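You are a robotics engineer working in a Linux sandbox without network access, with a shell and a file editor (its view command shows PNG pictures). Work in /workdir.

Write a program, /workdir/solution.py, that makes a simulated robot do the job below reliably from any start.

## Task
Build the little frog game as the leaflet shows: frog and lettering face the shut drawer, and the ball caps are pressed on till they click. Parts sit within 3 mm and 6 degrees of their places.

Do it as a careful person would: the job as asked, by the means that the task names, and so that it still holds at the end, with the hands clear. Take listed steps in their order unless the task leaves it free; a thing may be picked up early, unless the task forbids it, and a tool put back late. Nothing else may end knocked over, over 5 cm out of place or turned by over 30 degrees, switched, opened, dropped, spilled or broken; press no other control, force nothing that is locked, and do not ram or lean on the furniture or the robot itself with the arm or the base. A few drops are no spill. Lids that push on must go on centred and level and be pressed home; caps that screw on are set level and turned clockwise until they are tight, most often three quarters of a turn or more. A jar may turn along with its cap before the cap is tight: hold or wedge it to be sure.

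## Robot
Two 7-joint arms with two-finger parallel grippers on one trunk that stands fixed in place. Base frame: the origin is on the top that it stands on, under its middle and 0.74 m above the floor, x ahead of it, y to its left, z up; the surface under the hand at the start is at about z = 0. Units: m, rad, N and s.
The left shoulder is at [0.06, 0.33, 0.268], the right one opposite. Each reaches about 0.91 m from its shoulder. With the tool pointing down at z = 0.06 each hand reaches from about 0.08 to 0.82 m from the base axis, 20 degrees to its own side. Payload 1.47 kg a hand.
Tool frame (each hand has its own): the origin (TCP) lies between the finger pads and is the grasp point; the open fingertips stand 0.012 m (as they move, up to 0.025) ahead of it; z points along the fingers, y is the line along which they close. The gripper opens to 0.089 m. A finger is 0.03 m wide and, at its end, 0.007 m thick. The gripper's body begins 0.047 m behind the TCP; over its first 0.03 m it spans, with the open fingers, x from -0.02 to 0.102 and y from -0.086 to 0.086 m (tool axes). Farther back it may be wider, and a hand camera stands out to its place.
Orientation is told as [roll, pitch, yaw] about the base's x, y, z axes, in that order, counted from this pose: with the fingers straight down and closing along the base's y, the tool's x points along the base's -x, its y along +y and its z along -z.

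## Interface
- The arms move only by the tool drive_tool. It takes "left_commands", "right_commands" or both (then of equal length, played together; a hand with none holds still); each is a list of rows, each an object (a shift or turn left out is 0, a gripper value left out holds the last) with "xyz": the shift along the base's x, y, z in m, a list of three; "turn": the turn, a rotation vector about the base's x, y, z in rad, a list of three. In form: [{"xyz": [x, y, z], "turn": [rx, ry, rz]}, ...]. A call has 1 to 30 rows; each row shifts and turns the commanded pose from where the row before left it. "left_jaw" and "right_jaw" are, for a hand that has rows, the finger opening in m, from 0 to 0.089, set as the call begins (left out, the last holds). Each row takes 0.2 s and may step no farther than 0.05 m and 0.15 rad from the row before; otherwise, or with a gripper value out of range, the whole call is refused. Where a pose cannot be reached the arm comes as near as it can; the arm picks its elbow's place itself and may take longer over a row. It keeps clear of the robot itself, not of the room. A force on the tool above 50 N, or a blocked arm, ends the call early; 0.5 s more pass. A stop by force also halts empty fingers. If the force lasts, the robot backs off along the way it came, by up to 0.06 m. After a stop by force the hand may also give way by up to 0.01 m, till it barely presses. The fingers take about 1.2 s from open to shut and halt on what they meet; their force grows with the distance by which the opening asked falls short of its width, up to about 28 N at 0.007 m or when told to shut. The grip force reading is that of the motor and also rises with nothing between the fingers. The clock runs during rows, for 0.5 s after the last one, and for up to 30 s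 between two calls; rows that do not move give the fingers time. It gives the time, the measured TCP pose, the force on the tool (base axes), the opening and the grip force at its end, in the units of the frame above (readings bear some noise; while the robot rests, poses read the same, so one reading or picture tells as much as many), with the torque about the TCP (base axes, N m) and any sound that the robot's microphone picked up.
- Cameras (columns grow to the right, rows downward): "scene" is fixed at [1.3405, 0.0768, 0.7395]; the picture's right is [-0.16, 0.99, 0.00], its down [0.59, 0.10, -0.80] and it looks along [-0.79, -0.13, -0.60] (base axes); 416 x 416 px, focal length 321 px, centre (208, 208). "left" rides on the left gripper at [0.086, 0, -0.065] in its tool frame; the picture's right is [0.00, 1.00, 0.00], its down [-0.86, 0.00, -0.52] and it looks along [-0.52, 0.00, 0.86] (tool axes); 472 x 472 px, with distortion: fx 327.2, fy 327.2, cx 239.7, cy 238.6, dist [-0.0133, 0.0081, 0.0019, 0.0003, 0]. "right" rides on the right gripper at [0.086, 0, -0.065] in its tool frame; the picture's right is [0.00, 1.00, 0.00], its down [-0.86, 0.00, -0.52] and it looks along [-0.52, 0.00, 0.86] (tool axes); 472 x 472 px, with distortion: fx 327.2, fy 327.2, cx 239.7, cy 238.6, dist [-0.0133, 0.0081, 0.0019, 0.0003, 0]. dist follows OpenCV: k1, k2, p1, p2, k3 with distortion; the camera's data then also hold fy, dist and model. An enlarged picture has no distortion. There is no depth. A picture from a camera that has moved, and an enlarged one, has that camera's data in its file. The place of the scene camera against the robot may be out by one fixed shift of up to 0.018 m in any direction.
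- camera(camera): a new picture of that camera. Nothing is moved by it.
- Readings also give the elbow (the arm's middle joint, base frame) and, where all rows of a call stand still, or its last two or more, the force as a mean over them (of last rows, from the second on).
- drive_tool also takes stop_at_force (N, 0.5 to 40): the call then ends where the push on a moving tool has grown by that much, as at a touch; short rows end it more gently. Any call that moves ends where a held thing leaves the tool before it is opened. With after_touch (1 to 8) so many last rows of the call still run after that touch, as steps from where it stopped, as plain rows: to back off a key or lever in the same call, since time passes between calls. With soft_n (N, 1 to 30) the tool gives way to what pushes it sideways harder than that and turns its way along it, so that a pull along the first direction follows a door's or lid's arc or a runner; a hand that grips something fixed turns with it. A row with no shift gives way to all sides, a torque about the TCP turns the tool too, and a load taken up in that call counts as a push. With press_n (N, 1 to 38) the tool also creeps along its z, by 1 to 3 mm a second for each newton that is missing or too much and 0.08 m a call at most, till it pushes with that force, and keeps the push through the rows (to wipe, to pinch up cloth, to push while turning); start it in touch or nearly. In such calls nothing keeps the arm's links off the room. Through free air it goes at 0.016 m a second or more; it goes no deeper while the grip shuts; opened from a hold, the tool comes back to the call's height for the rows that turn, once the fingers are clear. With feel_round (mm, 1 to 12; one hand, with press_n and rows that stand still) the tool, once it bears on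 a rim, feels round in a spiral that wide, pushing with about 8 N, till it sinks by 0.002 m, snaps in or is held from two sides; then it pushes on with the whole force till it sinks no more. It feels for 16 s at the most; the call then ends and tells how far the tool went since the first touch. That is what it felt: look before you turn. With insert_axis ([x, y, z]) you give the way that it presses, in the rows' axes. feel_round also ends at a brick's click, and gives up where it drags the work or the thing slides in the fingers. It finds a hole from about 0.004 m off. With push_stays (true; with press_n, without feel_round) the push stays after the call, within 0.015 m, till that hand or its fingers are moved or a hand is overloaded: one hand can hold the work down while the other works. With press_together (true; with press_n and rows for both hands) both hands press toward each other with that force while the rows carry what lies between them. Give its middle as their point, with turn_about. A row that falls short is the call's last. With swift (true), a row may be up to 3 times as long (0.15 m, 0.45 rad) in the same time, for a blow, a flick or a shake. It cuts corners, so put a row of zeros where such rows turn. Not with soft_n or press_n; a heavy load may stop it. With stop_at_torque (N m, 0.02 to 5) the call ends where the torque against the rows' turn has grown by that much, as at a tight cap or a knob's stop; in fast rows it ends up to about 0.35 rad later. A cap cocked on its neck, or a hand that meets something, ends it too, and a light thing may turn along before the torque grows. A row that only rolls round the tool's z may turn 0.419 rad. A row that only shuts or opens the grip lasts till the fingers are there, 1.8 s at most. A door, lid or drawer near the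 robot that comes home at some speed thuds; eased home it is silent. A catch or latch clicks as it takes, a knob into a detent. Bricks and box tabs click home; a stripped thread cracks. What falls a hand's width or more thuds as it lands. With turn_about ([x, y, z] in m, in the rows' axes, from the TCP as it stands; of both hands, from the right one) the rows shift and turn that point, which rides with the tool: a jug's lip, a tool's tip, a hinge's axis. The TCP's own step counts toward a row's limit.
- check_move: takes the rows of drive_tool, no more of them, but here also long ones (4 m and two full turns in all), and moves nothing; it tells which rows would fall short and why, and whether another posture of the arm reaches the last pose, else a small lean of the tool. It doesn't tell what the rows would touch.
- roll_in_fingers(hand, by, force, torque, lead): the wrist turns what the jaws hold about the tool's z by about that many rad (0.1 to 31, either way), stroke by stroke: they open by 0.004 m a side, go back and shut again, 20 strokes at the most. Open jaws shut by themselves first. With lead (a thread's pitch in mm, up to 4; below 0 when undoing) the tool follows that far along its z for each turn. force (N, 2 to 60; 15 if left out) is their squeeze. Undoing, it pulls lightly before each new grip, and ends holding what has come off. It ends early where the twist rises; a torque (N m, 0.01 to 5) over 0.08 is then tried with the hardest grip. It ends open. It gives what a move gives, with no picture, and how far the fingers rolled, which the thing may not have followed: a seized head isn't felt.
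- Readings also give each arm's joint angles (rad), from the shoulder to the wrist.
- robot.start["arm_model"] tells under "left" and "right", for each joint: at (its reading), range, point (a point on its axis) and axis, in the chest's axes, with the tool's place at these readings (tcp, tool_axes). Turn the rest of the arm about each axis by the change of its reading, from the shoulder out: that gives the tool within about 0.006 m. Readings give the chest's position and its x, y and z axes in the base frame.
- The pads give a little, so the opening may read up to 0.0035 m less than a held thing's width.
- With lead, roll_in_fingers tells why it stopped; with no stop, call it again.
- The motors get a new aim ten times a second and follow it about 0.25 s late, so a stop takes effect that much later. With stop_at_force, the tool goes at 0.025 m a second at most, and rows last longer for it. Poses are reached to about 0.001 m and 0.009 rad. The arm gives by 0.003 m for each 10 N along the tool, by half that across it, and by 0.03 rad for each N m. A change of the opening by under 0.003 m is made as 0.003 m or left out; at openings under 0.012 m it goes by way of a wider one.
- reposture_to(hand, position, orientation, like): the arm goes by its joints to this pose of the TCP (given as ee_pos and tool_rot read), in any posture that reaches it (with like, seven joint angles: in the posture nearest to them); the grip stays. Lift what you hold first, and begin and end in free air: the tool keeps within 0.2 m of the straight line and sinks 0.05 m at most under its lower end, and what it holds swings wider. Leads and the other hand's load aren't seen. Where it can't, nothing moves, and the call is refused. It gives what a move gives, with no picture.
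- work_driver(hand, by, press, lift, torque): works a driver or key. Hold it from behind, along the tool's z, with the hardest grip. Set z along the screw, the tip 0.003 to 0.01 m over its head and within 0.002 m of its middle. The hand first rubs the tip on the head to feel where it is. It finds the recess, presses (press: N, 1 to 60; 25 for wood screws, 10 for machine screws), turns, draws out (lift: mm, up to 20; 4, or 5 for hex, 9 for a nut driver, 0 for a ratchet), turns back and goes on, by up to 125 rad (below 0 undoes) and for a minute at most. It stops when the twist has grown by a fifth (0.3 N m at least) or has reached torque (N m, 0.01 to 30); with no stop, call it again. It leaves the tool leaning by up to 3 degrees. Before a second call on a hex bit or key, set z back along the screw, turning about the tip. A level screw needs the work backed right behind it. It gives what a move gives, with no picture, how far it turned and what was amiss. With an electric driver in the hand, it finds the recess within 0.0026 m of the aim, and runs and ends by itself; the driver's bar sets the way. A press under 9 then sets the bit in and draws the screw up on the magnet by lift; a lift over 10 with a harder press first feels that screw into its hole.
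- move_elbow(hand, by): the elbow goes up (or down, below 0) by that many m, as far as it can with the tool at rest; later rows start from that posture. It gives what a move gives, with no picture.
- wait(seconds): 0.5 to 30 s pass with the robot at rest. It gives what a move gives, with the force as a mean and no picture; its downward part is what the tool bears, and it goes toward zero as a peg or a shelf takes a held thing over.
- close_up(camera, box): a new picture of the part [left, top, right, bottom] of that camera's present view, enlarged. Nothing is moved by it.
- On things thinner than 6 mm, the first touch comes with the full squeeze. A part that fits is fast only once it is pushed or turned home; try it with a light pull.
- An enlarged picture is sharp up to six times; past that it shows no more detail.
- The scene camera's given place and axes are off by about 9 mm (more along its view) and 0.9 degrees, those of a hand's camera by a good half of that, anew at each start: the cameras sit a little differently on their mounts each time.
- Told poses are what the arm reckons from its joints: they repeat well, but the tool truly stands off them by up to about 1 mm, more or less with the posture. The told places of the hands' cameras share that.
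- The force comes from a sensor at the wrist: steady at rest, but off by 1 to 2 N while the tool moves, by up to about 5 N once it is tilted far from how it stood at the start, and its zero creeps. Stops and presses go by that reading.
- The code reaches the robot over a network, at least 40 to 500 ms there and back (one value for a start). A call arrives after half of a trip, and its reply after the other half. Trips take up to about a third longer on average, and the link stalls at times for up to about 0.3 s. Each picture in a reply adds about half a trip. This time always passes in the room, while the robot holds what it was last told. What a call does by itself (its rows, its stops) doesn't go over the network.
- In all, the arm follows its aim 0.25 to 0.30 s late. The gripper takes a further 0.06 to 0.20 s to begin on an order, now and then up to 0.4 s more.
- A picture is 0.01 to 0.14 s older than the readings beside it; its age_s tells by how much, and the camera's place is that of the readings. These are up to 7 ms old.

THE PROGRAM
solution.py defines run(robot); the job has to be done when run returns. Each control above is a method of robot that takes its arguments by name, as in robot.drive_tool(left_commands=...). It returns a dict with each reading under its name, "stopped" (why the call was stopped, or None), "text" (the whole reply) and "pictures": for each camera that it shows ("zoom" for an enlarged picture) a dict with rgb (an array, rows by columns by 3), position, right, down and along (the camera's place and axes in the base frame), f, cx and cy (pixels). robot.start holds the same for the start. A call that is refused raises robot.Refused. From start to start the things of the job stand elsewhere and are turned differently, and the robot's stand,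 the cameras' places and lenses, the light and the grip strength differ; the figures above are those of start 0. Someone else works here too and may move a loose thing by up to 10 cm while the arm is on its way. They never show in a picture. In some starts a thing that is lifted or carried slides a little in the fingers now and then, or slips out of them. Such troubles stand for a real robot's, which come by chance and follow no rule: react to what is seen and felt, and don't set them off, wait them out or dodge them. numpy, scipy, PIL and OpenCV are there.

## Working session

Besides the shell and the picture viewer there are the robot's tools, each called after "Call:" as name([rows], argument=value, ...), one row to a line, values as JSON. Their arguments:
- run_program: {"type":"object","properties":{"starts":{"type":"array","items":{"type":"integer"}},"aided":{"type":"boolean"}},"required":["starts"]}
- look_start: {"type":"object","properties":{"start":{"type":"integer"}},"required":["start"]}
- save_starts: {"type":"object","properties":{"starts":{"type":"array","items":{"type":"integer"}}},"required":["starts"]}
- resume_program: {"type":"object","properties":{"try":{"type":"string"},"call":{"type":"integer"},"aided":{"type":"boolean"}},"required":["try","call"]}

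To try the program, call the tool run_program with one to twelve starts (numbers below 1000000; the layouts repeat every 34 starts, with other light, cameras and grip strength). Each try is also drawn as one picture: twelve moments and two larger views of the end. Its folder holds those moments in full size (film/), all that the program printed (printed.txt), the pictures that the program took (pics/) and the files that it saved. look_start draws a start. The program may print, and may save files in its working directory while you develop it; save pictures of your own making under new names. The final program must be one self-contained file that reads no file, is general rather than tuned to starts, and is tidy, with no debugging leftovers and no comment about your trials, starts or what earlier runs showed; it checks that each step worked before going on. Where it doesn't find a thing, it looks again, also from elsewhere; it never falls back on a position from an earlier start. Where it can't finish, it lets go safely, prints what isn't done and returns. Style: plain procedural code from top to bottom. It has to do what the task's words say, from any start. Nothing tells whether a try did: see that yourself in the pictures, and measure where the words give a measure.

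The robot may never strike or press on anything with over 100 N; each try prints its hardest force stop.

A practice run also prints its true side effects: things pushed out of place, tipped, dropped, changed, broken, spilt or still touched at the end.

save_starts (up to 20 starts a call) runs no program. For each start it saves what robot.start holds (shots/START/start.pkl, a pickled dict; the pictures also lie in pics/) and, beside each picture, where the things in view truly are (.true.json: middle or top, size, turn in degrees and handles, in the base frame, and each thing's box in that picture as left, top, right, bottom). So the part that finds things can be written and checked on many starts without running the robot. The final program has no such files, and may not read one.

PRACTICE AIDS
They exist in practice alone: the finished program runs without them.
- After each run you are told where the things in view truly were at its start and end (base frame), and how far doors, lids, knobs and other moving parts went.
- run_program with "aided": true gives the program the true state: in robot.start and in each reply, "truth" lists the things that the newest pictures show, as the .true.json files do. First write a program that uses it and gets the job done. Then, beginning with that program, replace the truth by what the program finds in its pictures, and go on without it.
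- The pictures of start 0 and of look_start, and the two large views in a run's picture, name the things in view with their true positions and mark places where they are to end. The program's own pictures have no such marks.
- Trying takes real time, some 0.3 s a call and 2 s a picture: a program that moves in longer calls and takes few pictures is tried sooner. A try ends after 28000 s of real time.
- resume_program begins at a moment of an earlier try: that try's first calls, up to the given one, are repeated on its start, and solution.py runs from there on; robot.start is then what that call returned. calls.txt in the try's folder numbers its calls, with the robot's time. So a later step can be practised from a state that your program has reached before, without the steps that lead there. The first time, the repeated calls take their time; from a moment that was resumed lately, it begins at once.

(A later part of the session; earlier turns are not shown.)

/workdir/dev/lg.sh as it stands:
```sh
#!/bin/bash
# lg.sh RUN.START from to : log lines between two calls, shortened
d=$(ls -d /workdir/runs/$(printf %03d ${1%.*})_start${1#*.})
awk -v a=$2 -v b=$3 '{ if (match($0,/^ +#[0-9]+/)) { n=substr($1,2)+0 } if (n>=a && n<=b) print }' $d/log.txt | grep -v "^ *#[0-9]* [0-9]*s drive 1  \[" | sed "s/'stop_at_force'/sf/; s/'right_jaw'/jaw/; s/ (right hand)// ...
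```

```bash
cd /workdir; dev/lg.sh 50.503 383 560 "drive.*jaw: 0.089\|move_ \|view" | cut -c1-200 | head -150
```

```text
 * AGAIN drawer
=== STATE again383 call 383
 * AGAIN found drawer [688.2 -261.6 0. -0. 0. 42.2] moved [-0.4 0.5]
 * AGAIN post 2
=== STATE again386 call 386
 #395 1010s repos 0 {'hand': 'right'} [260.9 138.7 309.9] F [-0.1 -0.1 -0.4] w 88.7 j [0. -1.9] 
 * AGAIN examined [350. 135. 22.1] 0.8 0.86
 * AGAIN found post 2 [361.1 164.6 21.7 63.2 -71.9 57.9] moved [-269.8 361.9]
 * grasp post 2 1.03 [25. 0. 26. -127.3 -0. 127.3] 32 None
 #398 1041s drive 13 {jaw: 0.032} [362.8 136.1 230.6] F [-0.5 0.2 -0.1] w 32.5 j [-0.2 -0.5] 
 #399 1047s drive 3 {sf: 10, jaw: 0.032} [361.5 135.6 116.3] F [-0.5 0.3 -0.3] w 32.5 j [-0.2 -0.5] 
 * confirm post 2 0.82 0.85 [-0. 0.1 0.1 -0.1 -0. 0. ]
 #401 1051s drive 3 {sf: 5} [357.5 138.1 46.8] F [-0.5 0.2 -0.1] w 32.5 j [-0.2 -0.5] 
 #402 1052s drive 2 {jaw: 0.0} [357.6 138. 46.5] F [-0.6 -0.3 -0.2] w 18.4 j [-0.2 -0.5] 
 #404 1055s drive 1 {sf: 15} [357.4 138.5 71.6] F [-0.3 0.5 -0.3] w 18.4 j [-0.2 -0.5] 
 #405 1060s drive 16 [399.2 -271.6 121.1] F [-0.3 0.2 -0.1] w 18.0 j [-0.5 0.3] 
 #407 1064s drive 2 {sf: 10} [399.5 -271.2 61.3] F [-0.1 0.2 0. ] w 18.0 j [-0.6 0.2] 
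 * hold 1 0.8 [0.1 -0.2 0.3 -0. 0.2 -0. ]
 #409 1067s drive 15 {sf: 3} [399.7 -270.5 33.5] F [-0.1 0. 0.7] w 18.0 j [-0.6 0.2] stopped in row 15: FORCE
 * follow [2.2 0.5 -0.4 -0.1 -0.1 0. ]
 #410 1069s drive 2 {jaw: 0.032} [399.8 -270.6 33.4] F [0.1 -0.3 0.1] w 32.5 j [-0.6 0.2] 
 #412 1072s drive 4 {sf: 15} [399.4 -270.6 88.2] F [-0.3 0. -0.1] w 32.5 j [-0.5 0.3] 
 * grasp post 2 0.5 [22. 0. 26. -127.3 -0. 127.3] 32 None
 #413 1095s drive 1 {jaw: 0.032} [399.8 -271. 98.1] F [-0.2 0.1 0.2] w 32.5 j [-0.5 0.3] 
 * confirm post 2 0.88 0.83 [0. 0.1 -0.7 0.3 0. -0. ]
 #416 1100s drive 3 {sf: 5} [400.2 -269.6 28.5] F [-0.6 0.6 0. ] w 32.5 j [-0.5 0.1] 
 #417 1101s drive 2 {jaw: 0.0} [400.2 -270.1 28.1] F [-0.6 0.2 0.2] w 18.0 j [-0.5 0.1] 
 #419 1104s drive 1 {sf: 15} [399.6 -270.8 53.1] F [-0.3 -0.4 -0.1] w 18.0 j [-0.5 0.2] 
 * hold 1 0.76 [0.2 -0.2 0.1 -0. -0.2 -0. ]
 #422 1109s drive 15 {sf: 3} [399.1 -270.6 28.1] F [-0.8 0.3 0.2] w 18.0 j [-0.5 0.1] stopped in row 15: FORCE
 * follow [-0.2 0.4 -0.1 -0. 0.2 0. ]
 #423 1110s drive 2 {jaw: 0.032} [399.1 -270.6 28.1] F [-0.8 0.2 0. ] w 32.5 j [-0.5 0.1] 
 #425 1114s drive 4 {sf: 15} [398.9 -270. 83.1] F [-0.5 0.2 0.1] w 32.5 j [-0.5 0.3] 
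 * grasp post 2 0.5 [22. 0. 26. -127.3 -0. 127.3] 32 None
 #426 1135s drive 1 {jaw: 0.032} [399. -270.7 98.1] F [-0.2 0.1 0.1] w 32.5 j [-0.5 0.3] 
 * confirm post 2 0.92 0.87 [-0. 0.1 0.1 0.1 0. 0. ]
 #429 1139s drive 3 {sf: 5} [399.2 -270.9 28.1] F [-0.3 0.3 -0.3] w 32.5 j [-0.5 0.1] 
 #430 1141s drive 2 {jaw: 0.0} [399.1 -271.2 28. ] F [-0.4 0.2 0.1] w 18.0 j [-0.5 0.1] 
 #432 1143s drive 1 {sf: 15} [398.7 -271.2 53. ] F [-0.2 0.1 -0.3] w 18.0 j [-0.5 0.2] 
 * hold 1 0.78 [0.1 -0.3 0. -0. -0.2 -0. ]
 #435 1148s drive 15 {sf: 3} [399.3 -271.2 28.2] F [-0.2 0.2 0.9] w 18.0 j [-0.5 0.1] stopped in row 15: FORCE
 * follow [0.2 -0.2 -0.3 0.1 -0.1 0.1]
 #436 1150s drive 2 {jaw: 0.032} [398.2 -271. 27.7] F [-0.3 0.3 0.1] w 32.5 j [-0.5 0.1] 
 #438 1154s drive 4 {sf: 15} [398.1 -271.3 82.9] F [-0.1 -0.3 -0.2] w 32.5 j [-0.5 0.3] 
 * grasp post 2 1.0 [22. 0. 26. -127.3 -0. 127.3] 32 None
 #439 1175s drive 1 {jaw: 0.032} [400. -270.4 98.3] F [-0.4 -0.2 -0.1] w 32.5 j [-0.5 0.3] 
 * confirm post 2 0.9 0.85 [-0. 0.3 0.8 0.1 0. 0. ]
 #441 1179s drive 3 {sf: 5} [398.8 -270.6 27.7] F [-0.6 0.1 0.3] w 32.5 j [-0.5 0.1] 
 #442 1180s drive 2 {jaw: 0.0} [398.8 -270.7 27.6] F [-0.5 0.2 0.3] w 18.0 j [-0.5 0.1] 
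 #444 1183s drive 1 {sf: 15} [398.6 -271. 52.8] F [-0.7 0.1 -0.6] w 18.0 j [-0.5 0.2] 
 * hold 1 0.78 [-0.1 -0.2 0. 0. -0.1 -0.1]
 #447 1188s drive 15 {sf: 3} [399.5 -271.5 27.8] F [-0.5 0.3 0.1] w 18.0 j [-0.5 0.1] stopped in row 15: FORCE
 * follow [0.1 -0.4 -0.1 0. 0.1 -0. ]
 #448 1189s drive 2 {jaw: 0.032} [399.5 -271.5 27.8] F [-0.4 0.2 -0.1] w 32.5 j [-0.5 0.1] 
 #450 1193s drive 4 {sf: 15} [399.8 -271.9 83. ] F [-0.1 0.1 -0.2] w 32.5 j [-0.5 0.3] 
 * TROUBLE no grasp was found for the post 2
 * grasp post 2 1.27 [22. 0. 26. 0. -90. 0.] 32 None
 #451 1220s drive 30 {jaw: 0.032} [399.6 -271.2 239.1] F [-0.4 0.1 0. ] w 32.5 j [-0.9 -2.4] 
 #452 1220s drive 1 {jaw: 0.032} [399.8 -271.4 239.1] F [-0.5 0.2 0.3] w 32.5 j [-0.9 -2.5] 
 #454 1228s drive 5 {sf: 10, jaw: 0.032} [399. -270.9 98.1] F [0. 0.3 0.1] w 32.5 j [-0.4 -2.9] 
 * confirm post 2 0.78 0.71 [0. -0.6 0.4 0. -0. 0. ]
 #456 1232s drive 3 {sf: 5} [399.3 -272.4 28.3] F [-0.1 0.1 0.1] w 32.5 j [-0.5 -3. ] 
 #457 1234s drive 2 {jaw: 0.0} [399.2 -272.5 28.1] F [-0.2 0.1 0.1] w 18.0 j [-0.5 -3. ] 
 #459 1236s drive 1 {sf: 15} [399. -272.7 53.1] F [-1. 0.3 0. ] w 18.0 j [-0.5 -2.9] 
 * hold 1 0.8 [0. -0.2 0.2 -0. 0.4 0. ]
 #462 1241s drive 15 {sf: 3} [400. -270.2 28.3] F [-0.5 0. 0.6] w 18.0 j [-0.5 -3. ] stopped in row 15: FORCE
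 * follow [0.1 0.4 -0.5 -0.1 -0.2 -0.1]
 #463 1242s drive 2 {jaw: 0.032} [400. -270.2 28.3] F [-0.2 0. 0.2] w 32.5 j [-0.5 -3. ] 
 #465 1246s drive 4 {sf: 15} [399.3 -270.8 83. ] F [-0.1 -0.2 0. ] w 32.5 j [-0.4 -2.9] 
 * grasp post 2 1.27 [22. 0. 26. 0. -90. 0.] 32 None
 #466 1268s drive 1 {jaw: 0.032} [399.6 -270.8 97.8] F [-0.3 -0.1 0. ] w 32.5 j [-0.4 -2.9] 
 * confirm post 2 0.77 0.69 [-0. -0.1 0.4 -0.3 -0. 0. ]
 #468 1271s drive 3 {sf: 5} [399.1 -270.1 27.9] F [-0.2 0.3 -0.3] w 32.5 j [-0.4 -3. ] 
 #469 1273s drive 2 {jaw: 0.0} [399.2 -270.1 27.9] F [0. 0.2 -0.2] w 18.0 j [-0.4 -3. ] 
 #471 1275s drive 1 {sf: 15} [398.9 -269.9 53.1] F [-0.3 -0.3 -0.4] w 18.0 j [-0.4 -2.9] 
 * hold 1 0.0 [-0. 0. -0. -0. 0. 0.]
 * hold wide 0.51 [11.2 0.1 3.8 -0. 19.6 0.1]
 #474 1278s drive 30 {sf: 3} [399.5 -270.8 57.5] F [-0.1 0.2 -0.2] w 0.0 j [-0.4 -2.9] stopped in row 1: the held thing left the tool
 * TROUBLE the post 2 slipped from the fingers
 #475 1279s drive 2 {jaw: 0.0} [399.5 -270.8 57.5] F [-0.2 0.2 -0.1] w 0.0 j [-0.4 -2.9] 
 * AGAIN post 2
=== STATE again476 call 476
 * AGAIN examined [400. -270. 6.] 0.92 0.84
 * AGAIN found post 2 [422.1 -270. 5. -2.4 -89.7 2.5] moved [16.7 -0.1]
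 * grasp post 2 1.17 [22. 0. 32. 0. -90. 0.] 32 None
 #489 1328s drive 9 {jaw: 0.032} [390.6 -265.9 229.3] F [-0.5 0.4 -0.2] w 32.0 j [-0.3 -2.8] 
 #491 1334s drive 4 {sf: 10, jaw: 0.032} [390.5 -265.4 97.3] F [-0.2 0.1 0. ] w 32.0 j [-0.4 -2.8] 
 * confirm post 2 0.81 0.79 [-0.1 -1.2 -0. -0.2 0. -0. ]
 #493 1338s drive 3 {sf: 5} [390.1 -271. 27. ] F [-0.3 0. 0.5] w 32.0 j [-0.4 -2.8] 
 #494 1340s drive 2 {jaw: 0.0} [390. -271.1 27. ] F [-0.1 -0.1 0.7] w 18.4 j [-0.4 -2.8] 
 #496 1342s drive 1 {sf: 15} [389.8 -271.4 52.1] F [-0.4 0. -0.6] w 18.4 j [-0.4 -2.8] 
 * hold 1 0.83 [-0.3 -0.1 -0.1 -0.1 0. 0.2]
 #499 1347s drive 15 {sf: 3} [391.6 -270.9 27.1] F [-0.1 0.3 0.3] w 18.0 j [-0.4 -3. ] stopped in row 15: FORCE
 * follow [-0.9 -0.2 1.1 0.2 0.4 0.2]
 #500 1348s drive 2 {jaw: 0.032} [391.6 -270.9 27.1] F [-0.1 0.1 0.1] w 32.5 j [-0.4 -3. ] 
 #502 1352s drive 4 {sf: 15} [391.6 -270.3 82.3] F [-0.2 0. 0.1] w 32.5 j [-0.4 -2.9] 
 * grasp post 2 1.5 [22. 0. 26. -127.3 -0. 127.3] 32 None
 #503 1380s drive 30 {jaw: 0.032} [396.8 -270.3 239.7] F [-0.3 -0.4 0.1] w 32.5 j [0.2 0.1] 
 #504 1380s drive 1 {jaw: 0.032} [397.3 -270.3 239. ] F [0. 0.1 -0.1] w 32.5 j [0.2 0.1] 
 #505 1387s drive 5 {sf: 10, jaw: 0.032} [397.8 -271. 98.5] F [-0.2 -0.1 0. ] w 32.5 j [0.2 0.1] 
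 * confirm post 2 0.92 0.87 [-0. 0.5 -0.2 0.3 0. -0. ]
 #507 1390s drive 3 {sf: 5} [398.6 -271. 28.4] F [-0.1 -0.1 -0.2] w 32.5 j [0.2 0.2] 
 #508 1392s drive 2 {jaw: 0.0} [398.3 -271. 28.3] F [-0.3 0.1 -0.2] w 18.0 j [0.2 0.2] 
 #510 1394s drive 1 {sf: 15} [398.3 -271.4 53.4] F [-0.4 0. -0.5] w 18.0 j [0.2 0.1] 
 * hold 1 0.76 [0.2 -0.2 0.1 -0. -0.2 0. ]
 #513 1399s drive 15 {sf: 3} [398.7 -271.2 28.2] F [-0.4 -0.2 0.5] w 18.0 j [0.2 0.2] stopped in row 15: FORCE
 * follow [-0.2 0.1 0.3 0.4 0.2 -0.2]
 #514 1401s drive 2 {jaw: 0.032} [398.7 -271.2 28.1] F [-0.6 0. 0.2] w 32.5 j [0.2 0.2] 
 #516 1404s drive 4 {sf: 15} [399.1 -270.8 83.6] F [-0.1 -0.3 -0.1] w 32.5 j [0.2 0.1] 
 * grasp post 2 1.77 [22. 0. 26. 0. -90. 0.] 32 None
 #517 1433s drive 30 {jaw: 0.032} [399.1 -270.9 239. ] F [-0.3 0.2 -0.3] w 32.5 j [-0.3 -2.8] 
 #518 1434s drive 1 {jaw: 0.032} [399.1 -271.1 238.9] F [0.2 0.1 0. ] w 32.5 j [-0.3 -2.8] 
 #520 1441s drive 5 {sf: 10, jaw: 0.032} [398.6 -271.2 98. ] F [-0.4 0. -0.1] w 32.5 j [-0.4 -2.9] 
 * confirm post 2 0.78 0.7 [0. -0.1 0.3 0.5 -0. 0. ]
 #522 1445s drive 3 {sf: 5} [397.9 -271.1 28.6] F [-0.3 0.3 -0.4] w 32.5 j [-0.4 -3. ] 
 #523 1446s drive 2 {jaw: 0.0} [397.9 -271. 28.6] F [-0.2 0.3 -0.1] w 18.0 j [-0.4 -3. ] 
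 #525 1449s drive 1 {sf: 15} [398.5 -271.3 53.8] F [-0.2 0.3 -0.6] w 18.0 j [-0.4 -2.9] 
 * hold 1 0.86 [0.1 -0.2 0.3 -0. 0.5 0. ]
 #528 1454s drive 14 {sf: 3} [398.6 -271. 28.7] F [0.1 0.4 0.6] w 18.0 j [-0.4 -3. ] stopped in row 14: FORCE
 * follow [-0.2 -0.4 0.1 0.1 0.1 -0. ]
 #529 1455s drive 2 {jaw: 0.032} [398.6 -271. 28.7] F [0. 0.4 0. ] w 32.5 j [-0.4 -3. ] 
 #531 1459s drive 4 {sf: 15} [397.8 -271.2 83.6] F [-0.1 -0.2 0.2] w 32.5 j [-0.4 -2.9] 
 * grasp post 2 1.68 [22. 0. 4. -127.3 -0. 127.3] 32 None
 #532 1488s drive 30 {jaw: 0.032} [421.4 -271.1 239.3] F [-0.2 0. -0.2] w 32.5 j [0.1 0.1] 
 #533 1489s drive 1 {jaw: 0.032} [421.3 -271. 239.1] F [-0.1 -0.2 -0.1] w 32.5 j [0.1 0.1] 
 #534 1496s drive 4 {sf: 10, jaw: 0.032} [421.1 -271. 98.4] F [-0.5 -0.2 0. ] w 32.5 j [0.2 0.1] 
 * confirm post 2 0.88 0.85 [0. 0.7 -0.8 0. 0. -0. ]
 #536 1499s drive 3 {sf: 5} [421.8 -270.9 27.7] F [0.3 0.5 0.3] w 32.5 j [0.1 0.2] 
 #537 1501s drive 2 {jaw: 0.0} [421.9 -270.9 27.8] F [0.2 0.5 0.3] w 18.0 j [0.1 0.2] 
 #539 1504s drive 1 {sf: 15} [422.2 -270.8 53.2] F [-0.6 0.3 0.3] w 18.0 j [0.1 0.1] 
 * hold 1 0.82 [-0. -0.2 0. 0. -0.1 -0.1]
 #542 1508s drive 14 {sf: 3} [421.2 -271.5 27.6] F [-0.2 0.2 0.7] w 18.0 j [0.1 0.2] stopped in row 14: FORCE
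 * follow [-0.2 -0.5 0.1 -0.2 0.2 0.1]
 #543 1510s drive 2 {jaw: 0.032} [421.2 -271.5 27.6] F [-0.1 0.2 0.2] w 32.0 j [0.1 0.2] 
 #545 1513s drive 4 {sf: 15} [421.5 -271.2 82.7] F [-0.4 0.2 0. ] w 32.0 j [0.1 0.1] 
 * TROUBLE no grasp was found for the post 2
 * grasp post 2 1.68 [22. 0. 4. -127.3 -0. 127.3] 32 None
 #546 1536s drive 1 {jaw: 0.032} [420.5 -271.2 97.7] F [-0.5 -0.3 -0.1] w 32.0 j [0.1 0.1] 
 * confirm post 2 0.93 0.9 [0. 0.2 -0.2 -0. 0. -0. ]
 #548 1540s drive 3 {sf: 5} [421. -271.1 28. ] F [-0.2 -0.1 0.2] w 32.0 j [0.1 0.2] 
 #549 1541s drive 2 {jaw: 0.0} [421.1 -271. 28.1] F [-0.3 -0.3 0.2] w 18.0 j [0.1 0.2] 
 #551 1544s drive 1 {sf: 15} [421.2 -271.3 52.8] F [0.2 0.3 -0.1] w 18.0 j [0.1 0.2] 
 * hold 1 0.83 [-0.1 -0.2 -0. 0. -0.1 -0.1]
 #554 1549s drive 15 {sf: 3} [421.1 -271.6 28.2] F [-0.1 0.1 0.3] w 18.0 j [0.1 0.2] stopped in row 15: FORCE
 * follow [0.2 -0.5 0.2 0.1 0.2 -0.1]
 #555 1550s drive 2 {jaw: 0.032} [421.1 -271.6 28.1] F [-0.2 0.2 -0.1] w 32.0 j [0.1 0.2] 
 #557 1554s drive 4 {sf: 15} [421.5 -271.4 83. ] F [-0.1 0.4 0.2] w 32.0 j [0.1 0.1] 
 * grasp post 2 1.68 [22. 0. 4. -127.3 -0. 127.3] 32 None
 #558 1576s drive 1 {jaw: 0.032} [420.9 -271.3 97.9] F [-0.2 0.2 -0.1] w 32.0 j [0.1 0.1] 
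 * confirm post 2 0.89 0.84 [0. 0.5 0.2 0.3 0. 0. ]
```

```bash
cd /workdir; python dev/views.py 50.503 3 420 6 39-44; cat dev/views.py | head -30
```

```text
exec(open('/workdir/dev/off.py').read())
# views.py RUN cols size n n n ... (a-b ranges) : saved views with the world model of that moment drawn if size ends in m
run=sys.argv[1];cols=int(sys.argv[2]);model=sys.argv[3].endswith('m');size=int(sys.argv[3].rstrip('m'));ns=[]
for a in sys.argv[4:]: ns+=list(range(int(a.split('-')[0]),int(a.split('-')[-1])+1))
ims=[]
for n in ns:
    v=vload(run,n,True);bs=[]
    if model:
        bs=[b for k,b in WORLD.items() if k!=ARM['held'] and k!='robot']
        if ARM['held']: bs.append(dict(WORLD[ARM['held']],pose=ARM['tool']@ARM['hold']))
    ims.append(draw(v,bs,size=size,txt='%d #%d'%(n,v['d']['call'])))
sheet(ims,cols)
```

```bash
cd /workdir; cat src/70_grasps.py
```

```text
# ---------------------------------------------------------------- choosing grasps

# Where the fingers may pinch: the point, the closing axis, the width there, how far the tips go past the point, and a cost.
PINCHES = {
    'case': [((s * 109, 99, 148), axis, 22, (14,), 0) for s in SIDES for axis in (X_AXIS, Y_AXIS)],
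    'drawer': ([((s * 34, y, 22), X_AXIS, 5, (11,), abs(y - 84) / 70) for s in SIDES for y in (30, 58, 85, 115, 145)]
               + [((s * 95.5, 80, 22), X_AXIS, 5, (14,), 1.5) for s in SIDES] + [((0, 192.5, 22), Y_AXIS, 5, (14,), 2)]),
    'knob': [((0, -27, 19), X_AXIS, 22, (8,), 0)],
    'frog': ([((0, y, 6), X_AXIS, 46, (4, 2, 0), abs(y) / 30) for y in (0, -17, 17)]
             + [((0, 10, 21), X_AXIS, 45, (12, 8, 4), 0.8), ((0, -3, 22), Y_AXIS, 63, (12, 6), 1.5)]
             + [((x, 0, 5), Y_AXIS, 58, (8, 4, 1), 1 + abs(x) / 30) for x in (0, -12, 12)]),
    'bridge': [((0, 0, 41), Y_AXIS, 12, (10, 6), 0), ((0, 0, 10), X_AXIS, 58, (4, 2, 0), 0.5), ((0, 0, 16), X_AXIS, 58, (3, 1, -1), 0.7)],
    'post': ([((0, 0, z), axis, width, (10, 6, 3, 0), cost + (26 - z) / 15)
               for z in (26, 10) for axis, width, cost in ((X_AXIS, 12, 0), (Y_AXIS, 18, 0.2))]
             + [((0, 0, 15), Z_AXIS, 50, (4,), 2)]),
    'wheel': [((0, 0, 0), axis, 28.7, (13, 9, 5, 0), 0) for axis in (Y_AXIS, Z_AXIS)] + [((0, 0, 0), X_AXIS, 62, (8, 5), 0.5)],
    'back': [((0, 0, 108), Y_AXIS, 6, (16, 10), 0)],
    'side': [((20, 0, 56), Y_AXIS, 6, (16, 10), 0)],
    'cap': [((0, 0, 18), axis, 25, (11, 8, 5), 0) for axis in (X_AXIS, Y_AXIS)] + [((0, 0, 17.5), Z_AXIS, 35, (10, 7), 0.5)]}
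STAND_OFF = 70.0  # how far from a part the hand stops for its last look


def grasps(pinches):
    """All the ways to lay the fingers on a part, in the part's frame.

    A grasp has the tool's pose as the fingers shut and the span between them then, and the hold and width once the part is lifted.
    """
    found = []
    for point, axis, width, bites, cost in pinches:
        across = unit(np.cross(axis, np.eye(3)[np.argmin(abs(axis))]))
        start = frame(np.c_[across, axis, np.cross(across, axis)], point)
        for flip, pitch, (rank, bite), aside in itertools.product((0, PI), range(0, 360, 15), enumerate(bites), (0, -6, 6, -11, 11)):
            tool = start @ spin(pitch * DEG * Y_AXIS) @ spin(flip * Z_AXIS) @ shift(aside, 0, bite - finger_tip(width))
            found.append(dict(cost=cost + 0.15 * rank + (aside / 18) ** 2, tool=tool, span=width, hold=inv(tool), width=width))
    return found


@functools.lru_cache
def edge_grasps(kind):
    """Grasps of a board's faces all round its edge.

    Where the board lies too low for the hand, that comes at a slant, with one finger under the edge.
    """
    corners = PIECES[kind][0]['corners'][::2] * [1, 0, 1]
    ring = corners[spatial.ConvexHull(corners[:, ::2]).vertices]
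    ring = np.vstack([ring, ring[0]])
    marks = np.r_[0, np.cumsum(norm(np.diff(ring, axis=0), axis=1))]
    rim = lambda mark: np.array([np.interp(mark % marks[-1], marks, column) for column in ring.T])
    dense, found = skin(PIECES[kind][:1], 1.5), []
    for mark in np.arange(0, marks[-1], 22):
        along = unit(rim(mark + 10) - rim(mark - 10))
        edge = frame(np.c_[along, Y_AXIS, np.cross(along, Y_AXIS)], rim(mark))
        near = dense[norm(dense - rim(mark), axis=1) < 70]
        for slant, pitch, flip, bite in itertools.product((0, -18, 18, -32, 32, -44, 44), (0, -25, 25, -50, 50), (0, PI), (24, 16, 11)):
            pads = spin(pitch * DEG * Y_AXIS) @ spin(flip * Z_AXIS) @ shift(z=bite)
            tips = edge @ spin(slant * DEG * X_AXIS) @ pads
            x, y, z = carry(inv(tips), near).T
            between = y[(abs(x) < 16) & (z < 0)]
            if np.ptp(between) < 30 and abs(slant * pitch) < 1200:
                tool = tips @ shift(0, (between.min() + between.max()) / 2, -finger_tip(np.ptp(between)))
                found.append(dict(cost=(slant / 40) ** 2 + (pitch / 70) ** 2 + 16 / bite, tool=tool, span=np.ptp(between),
                                  hold=inv(edge @ pads @ shift(z=-finger_tip(6))), width=6, swings=slant != 0))
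    return found


def rough_grasps(body):
    """Grasps across a part as it lies, or across a cap's ball, from every side. They do for moving it, but it may turn in them."""
    middle, pinches = extent(body)[0], []
    for yaw in range(0, 180, 15):
        across = inv(flat(*middle[:2], yaw * DEG, middle[2])) @ body['pose']
        spans = corners_of(dict(body, pose=across))[:, 0]
        point = carry(inv(across), ((spans.min() + spans.max()) / 2, 0, 0))
        pinches += [(point, across[0, :3], np.ptp(spans), (9, 5, 2), np.ptp(spans) / 40)] * int(np.ptp(spans) < 75)
        pinches += [((0, 0, 24), across[0, :3], 25, (8, 5, 2), 0.6)] * (body['kind'] == 'cap')
    return [dict(grasp, rough=True) for grasp in grasps(pinches)]


def touches(body):
    """Ways to bring the shut finger tips, flat or with an edge, just over the top of a part; they are planned like grasps."""
    points = carry(body['pose'], SKINS[body['kind']])
    top, found = np.r_[points[points[:, 2] > points[:, 2].max() - 2.5, :2].mean(0), points[:, 2].max() + 4], []
    for yaw, pitch, roll, aside in itertools.product(range(0, 360, 15), (0, -20, 20, -35, 35), (0, -20, 20), (0, -11, 11)):
        turn = flat(0, 0, yaw * DEG) @ DOWN @ spin(pitch * DEG * Y_AXIS) @ spin(roll * DEG * X_AXIS)
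        lowest_edge = -np.sign(turn[2, :2].round(3)) * (14, 6)
        if not (pitch and aside):
            tool = inv(body['pose']) @ shift(*top) @ turn @ shift(aside - lowest_edge[0], -lowest_edge[1], -finger_tip(0))
            found.append(dict(cost=abs(aside) / 30 + (abs(pitch) + abs(roll)) / 40, tool=tool, span=0, hold=inv(tool), width=0))
    return found


def arm_paths(paths):
    """For each list of tool poses: the poses, the joints' places, and the least room to the arm's limits."""
    paths = np.array(paths)
    joints, room, chains = (each.reshape(*paths.shape[:2], *each.shape[1:]) for each in postures(paths.reshape(-1, 4, 4)))
    return zip(paths, chains, np.where(np.ptp(joints[..., 6], axis=1) < 1.5, room.min(1), -1))


def free_room(points, path, chains, boxes, least, enough):
    """The gap that hand and arm keep from the points along a path, counted up to what is enough."""
    gap = enough
    for pose, chain in zip(path, chains):
        if gap > least:
            gap = gap_at(points, pose, chain, boxes, gap + 1e-3)
    return gap


def around(points, pose):
    """The points that a hand at this pose, or the arm, could come near."""
    return points[(norm(points[:, :2] - pose[:2, 3], axis=1) < 300) | (points[:, 2] > 100)]


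def pickable(name, pose, points, options=None, most=None):
    """Up to that many grasps with which the hand can come to a part that lies so and lift it, the cheapest first.

    A grasp that was used again and again costs more, so that another one gets its turn.
    """
    kind, points = WORLD[name]['kind'], around(points, pose)
    options = [grasp for grasp in (grasps(PINCHES[kind]) if options is None else options)
               if pose[2, :3] @ grasp['tool'][:3, 2] < -np.cos((88 if kind in BOARDS else 62) * DEG)
               and lowest(pose @ grasp['tool'], *hand_boxes(grasp['span'])) > 1.2]
    options.sort(key=lambda grasp: grasp['cost'] + pose[2, :3] @ grasp['tool'][:3, 2])
    paths = [[pose @ grasp['tool'] @ shift(z=-back) for back in (0, STAND_OFF / 2, STAND_OFF)] + [shift(z=25) @ pose @ grasp['tool']]
             for grasp in options]
    used = [tool for part, tool in ARM['used'] if part == name]
    found = []
    for grasp, (path, chains, room) in zip(options, arm_paths(paths) if paths else []):
        tool, span = grasp['tool'], grasp['span']
        if len(found) == most:
            break
        own_gaps = (box_gap(SKINS[kind], tool @ shift(z=-back), *hand_boxes(span + play), 2) for back, play in ((0, 4), (20, 8)))
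        if room > 0 and all(gap > 1.5 for gap in own_gaps):
            for play in (14, 8):
                gap = free_room(points, path, chains, hand_boxes(span, play), 2, 10)
                if gap > 2 and ('swings' not in grasp or lowest(path[0], *hand_boxes(span, play)) > 2):
                    cost = np.arccos(min(1, -path[0][2, 2])) ** 2 + (10 - gap) / 16 + (14 - play) / 20 + max(0, 0.2 - room) * 2
                    repeats = sum(norm(turn_between(tool, old)) < 0.4 and norm(tool[:3, 3] - old[:3, 3]) < 20 for old in used)
                    found.append(dict(grasp, cost=grasp['cost'] + cost + 0.5 * max(0, repeats - 2), jaw=span + play))
                    break
    return sorted(found, key=lambda grasp: grasp['cost'])


def best_pair(choices, ways, points):
    """The cheapest grasp and way for which hand and arm have room. A way is (cost, the part's poses in turn).

    The hand likes to point down, and to have its camera on the upper side.
    """
    if not choices or not ways:
        return None
    rises = np.einsum('gij,wj->giw', [grasp['hold'][:3, :3] for grasp in choices], [poses[-1][2, :3] for _, poses in ways])
    costs = np.add.outer([grasp['cost'] for grasp in choices], [cost for cost, _ in ways])
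    costs += np.arccos(np.clip(-rises[:, 2], -1, 1)) ** 2 + 0.7 * np.maximum(0, -rises[:, 0])
    order = [(i, j) for i, j in zip(*np.unravel_index(np.argsort(costs, axis=None), costs.shape)) if rises[i, 2, j] < 0.05]
    best = None
    for first in range(0, min(len(order), 3000), 60):
        batch = [(costs[i, j], choices[i], ways[j][1]) for i, j in order[first:first + 60]]
        paths = [[pose @ inv(grasp['hold']) for pose in poses[::-1]] for _, grasp, poses in batch]
        paths = [path + [path[0] @ shift(z=-25), path[0] @ shift(z=-55)] for path in paths]
        for (cost, grasp, poses), (path, chains, room) in zip(batch, arm_paths(paths)):
            if best and cost > best['cost'] - 0.1:
                return best
            if room > grasp.get('reserve', 0) and lowest(path[0], *hand_boxes(grasp['width'])) > 1.2:
                gap = free_room(points, path, chains, hand_boxes(grasp['width'], 6), 1.3, 8)
                cost += (8 - gap) / 10 + max(0, 0.2 - room) * 2
                if gap > 1.3 and (not best or cost < best['cost']):
                    best = dict(grasp, cost=cost, way=poses)
    return best


ROLLS = {'back': (90, -90, 180), 'side': (90, 202.7)}  # a board can also stand in its rack on these other edges, till it is taken anew


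def on_edge(kind, roll):
    """The pose of a board that is turned in its plane by that many degrees and stands on the origin."""
    turn = spin(roll * DEG * Y_AXIS)
    corners = corners_of(body_of(kind, turn))
    foot = corners[corners[:, 2] < corners[:, 2].min() + 18, 0]
    return shift(-(foot.min() + foot.max()) / 2, 0, -corners[:, 2].min()) @ turn


def seats(name, base='case'):
    """The poses, in the frame of the case or of its rack, in which a part counts as put in."""
    kind, side = WORLD[name]['kind'], 1 if name.endswith('2') else -1
    if base != 'case':
        stands = [np.eye(4)] + [on_edge(kind, roll) for roll in ROLLS.get(kind, ())]
        return [WORLD[name]['slot'] @ spin(yaw * Z_AXIS) @ stand for stand in stands for yaw in (0, PI)]
    return {'drawer': [shift(0, -110, FLOOR)],
            'frog': [shift(0, 2, DECK)],
            'bridge': [flat(side * 68, 2, yaw, DECK) for yaw in (0, PI)],
            'post': [flat(side * 26, -64, yaw, DECK) for yaw in (0, PI)],
            'wheel': [flat(0, -64, yaw, DECK + 29.4) @ spin(roll * DEG * X_AXIS) for yaw in (0, PI) for roll in range(0, 360, 10)],
            'back': [shift(0, 99, DECK)],
            'side': [flat(side * 109, 0, PI / 2, DECK)],
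            'cap': [flat(side * 110, 100, yaw * DEG, TALL_TOP) for yaw in range(0, 360, 15)]}[kind]


# How far over its seat a part first meets the case, and how far over it the hand may let go.
ENTRY = {'frog': 9, 'bridge': 10, 'post': 10, 'wheel': 13, 'back': TALL_TOP - DECK, 'side': TALL_TOP - DECK, 'cap': 9}
LET_GO = {'drawer': (1.1,), 'frog': (0, 2, 4), 'bridge': (0, 2.5, 5), 'post': (0, 4), 'cap': (1,)}
HOVER = 12.0


def ways_in(name, base='case'):
    """The ways of a part into the case, or back into its rack. The drawer is carried in for a part of its length."""
    kind, pose = WORLD[name]['kind'], WORLD[base]['pose']
    if kind == 'drawer':
        return [((out / 110) ** 3, [pose @ seats(name)[0] @ shift(0, -y, LET_GO[kind][0]) for y in np.linspace(195 + HOVER, out, 4)])
                for out in range(52, 145, 15)]
    entry = ENTRY[kind] if base == 'case' else 18
    facing_out = lambda seat: (1 - seat[:2, 0] @ unit(seat[:2, 3])) / 4 if kind == 'cap' else 0
    on_end = lambda seat: 1.5 * (1 - seat[2, 2]) if kind in BOARDS else 0
    return [(facing_out(seat) + on_end(seat) + rank / 2, [pose @ shift(z=height) @ seat for height in np.linspace(entry + HOVER, drop, 3)])
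            for seat in seats(name, base) for rank, drop in enumerate(LET_GO.get(kind, (0,)))]


def boards_in_reach():
    """Whether the arm, with a plain grasp and some reach to spare, can bring each board to the case as that stands now."""
    for name in PARTS:
        if WORLD[name]['kind'] in BOARDS:
            choices = [dict(grasp, reserve=0.05) for grasp in grasps(PINCHES[WORLD[name]['kind']])]
            pair = best_pair(choices, ways_in(name), obstacles(*PARTS))
            if not pair or pair['cost'] > 0.7:
                return False
    return True


def way_down(pose):
    return [(0, [shift(z=height) @ pose for height in (30, 15, 0)])]


def ways_out(name):
    """Short level ways along which a part can slide on what it lies on; the more room at the end, the cheaper."""
    body, ground, ways = WORLD[name], ground_for(name), []
    own, middle = carry(body['pose'], SKINS[body['kind']]), extent(body)[0]
    points = above(obstacles(name), own[:, 2].min() + 5)
    tree = spatial.cKDTree(points)
    for yaw, length in itertools.product(np.arange(0, 360, 15) * DEG, (15, 25, 40)):
        moves = np.outer(np.linspace(0, length, 5), (np.cos(yaw), np.sin(yaw), 0))
        gaps = [tree.query(own + move)[0].min() for move in moves]
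        heights, colours = footing(middle + moves, ground)
        if min(gaps) > min(gaps[0], 4) - 1 and heights.max() < heights[0] + 3:
            room = (norm((points - middle - moves[-1])[:, :2], axis=1) - (points[:, 2] - middle[2]) / 8).min()
            cost = norm((middle + moves[-1])[:2] - WORKPLACE) / 150 - min(room, 70) / 10
            cost += 2 * ('hole' in colours[1:]) + (np.ptp(heights) > 3)
            ways.append((cost, [shift(*move) @ body['pose'] for move in moves[::2]]))
    return ways


def grasp_for(name, ways, pose=None, options=None):
    """The best grasp of a part, where it lies or at the given pose, for one of the ways."""
    points = obstacles(name)
    return best_pair(pickable(name, WORLD[name]['pose'] if pose is None else pose, points, options), ways, points)


def free_spots(name, kept_free):
    """Places between the known things, and so on the table, where a part has room; the handiest first."""
    points = obstacles(name)
    grid = level_grid((*WORKPLACE, 0), 520, 20).reshape(-1, 3)[:, :2]
    grid = grid[(spatial.Delaunay(points[points[:, 2] < 10][::5, :2]).find_simplex(grid) >= 0) & (grid[:, 0] > 170)]
    gaps = spatial.cKDTree(points[:, :2]).query(grid)[0] - extent(WORLD[name])[1]
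    spare = spatial.cKDTree(kept_free[:, :2]).query(grid)[0] - extent(WORLD[name])[1]
    costs = ((norm(grid - ARM['shoulder'][:2], axis=1) - 470) / 200) ** 2 + np.maximum(0, 1 - gaps / 90) * 2
    chosen = []
    for k in np.argsort(costs):
        if min(gaps[k], spare[k]) > 20 and len(chosen) < 8 and all(norm(grid[k] - spot) > 50 for spot in chosen):
            chosen.append(grid[k])
    return chosen


# What may point up in a part that is laid down. A frog that can't be set down upright is let go leaning,
# so that it settles on its plate, or else laid on its side or face.
LAYS = {'wheel': [Y_AXIS, Z_AXIS, -Y_AXIS, -Z_AXIS], 'post': [X_AXIS, -X_AXIS, Y_AXIS, -Y_AXIS], 'bridge': [Y_AXIS, -Y_AXIS],
        'cap': [X_AXIS, -X_AXIS, Y_AXIS, -Y_AXIS, Z_AXIS],
        'frog': [(0, 0, 1), (0, -0.25, 1), (0, 0.25, 1), (0, -0.55, 1), (0, 0.55, 1), (0.35, 0, 1), (-0.35, 0, 1),
                 (1, 0, -0.1), (-1, 0, -0.1), (0, 1, 0.15)]}


def place_aside(name, choices, kept_free):
    """A pose on the table to which one of the grasps takes a part, and from which it can then best go in."""
    body, points, found = WORLD[name], obstacles(name), []
    for up, spot, yaw in itertools.product(LAYS.get(body['kind'], [Z_AXIS]), free_spots(name, kept_free), np.arange(0, 360, 45) * DEG):
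        pose = flat(*spot, yaw) @ resting(body['kind'], up)
        if len(found) < 24 and best_pair(choices, way_down(pose), points):
            grasp = grasp_for(name, ways_in(name), pose)
            found.append((grasp['cost'] if grasp else np.inf, pose))
            if min(cost for cost, _ in found) < 2.2 + len(found) / 6:
                break
    return min(found, key=lambda each: each[0])[1] if found else None
```

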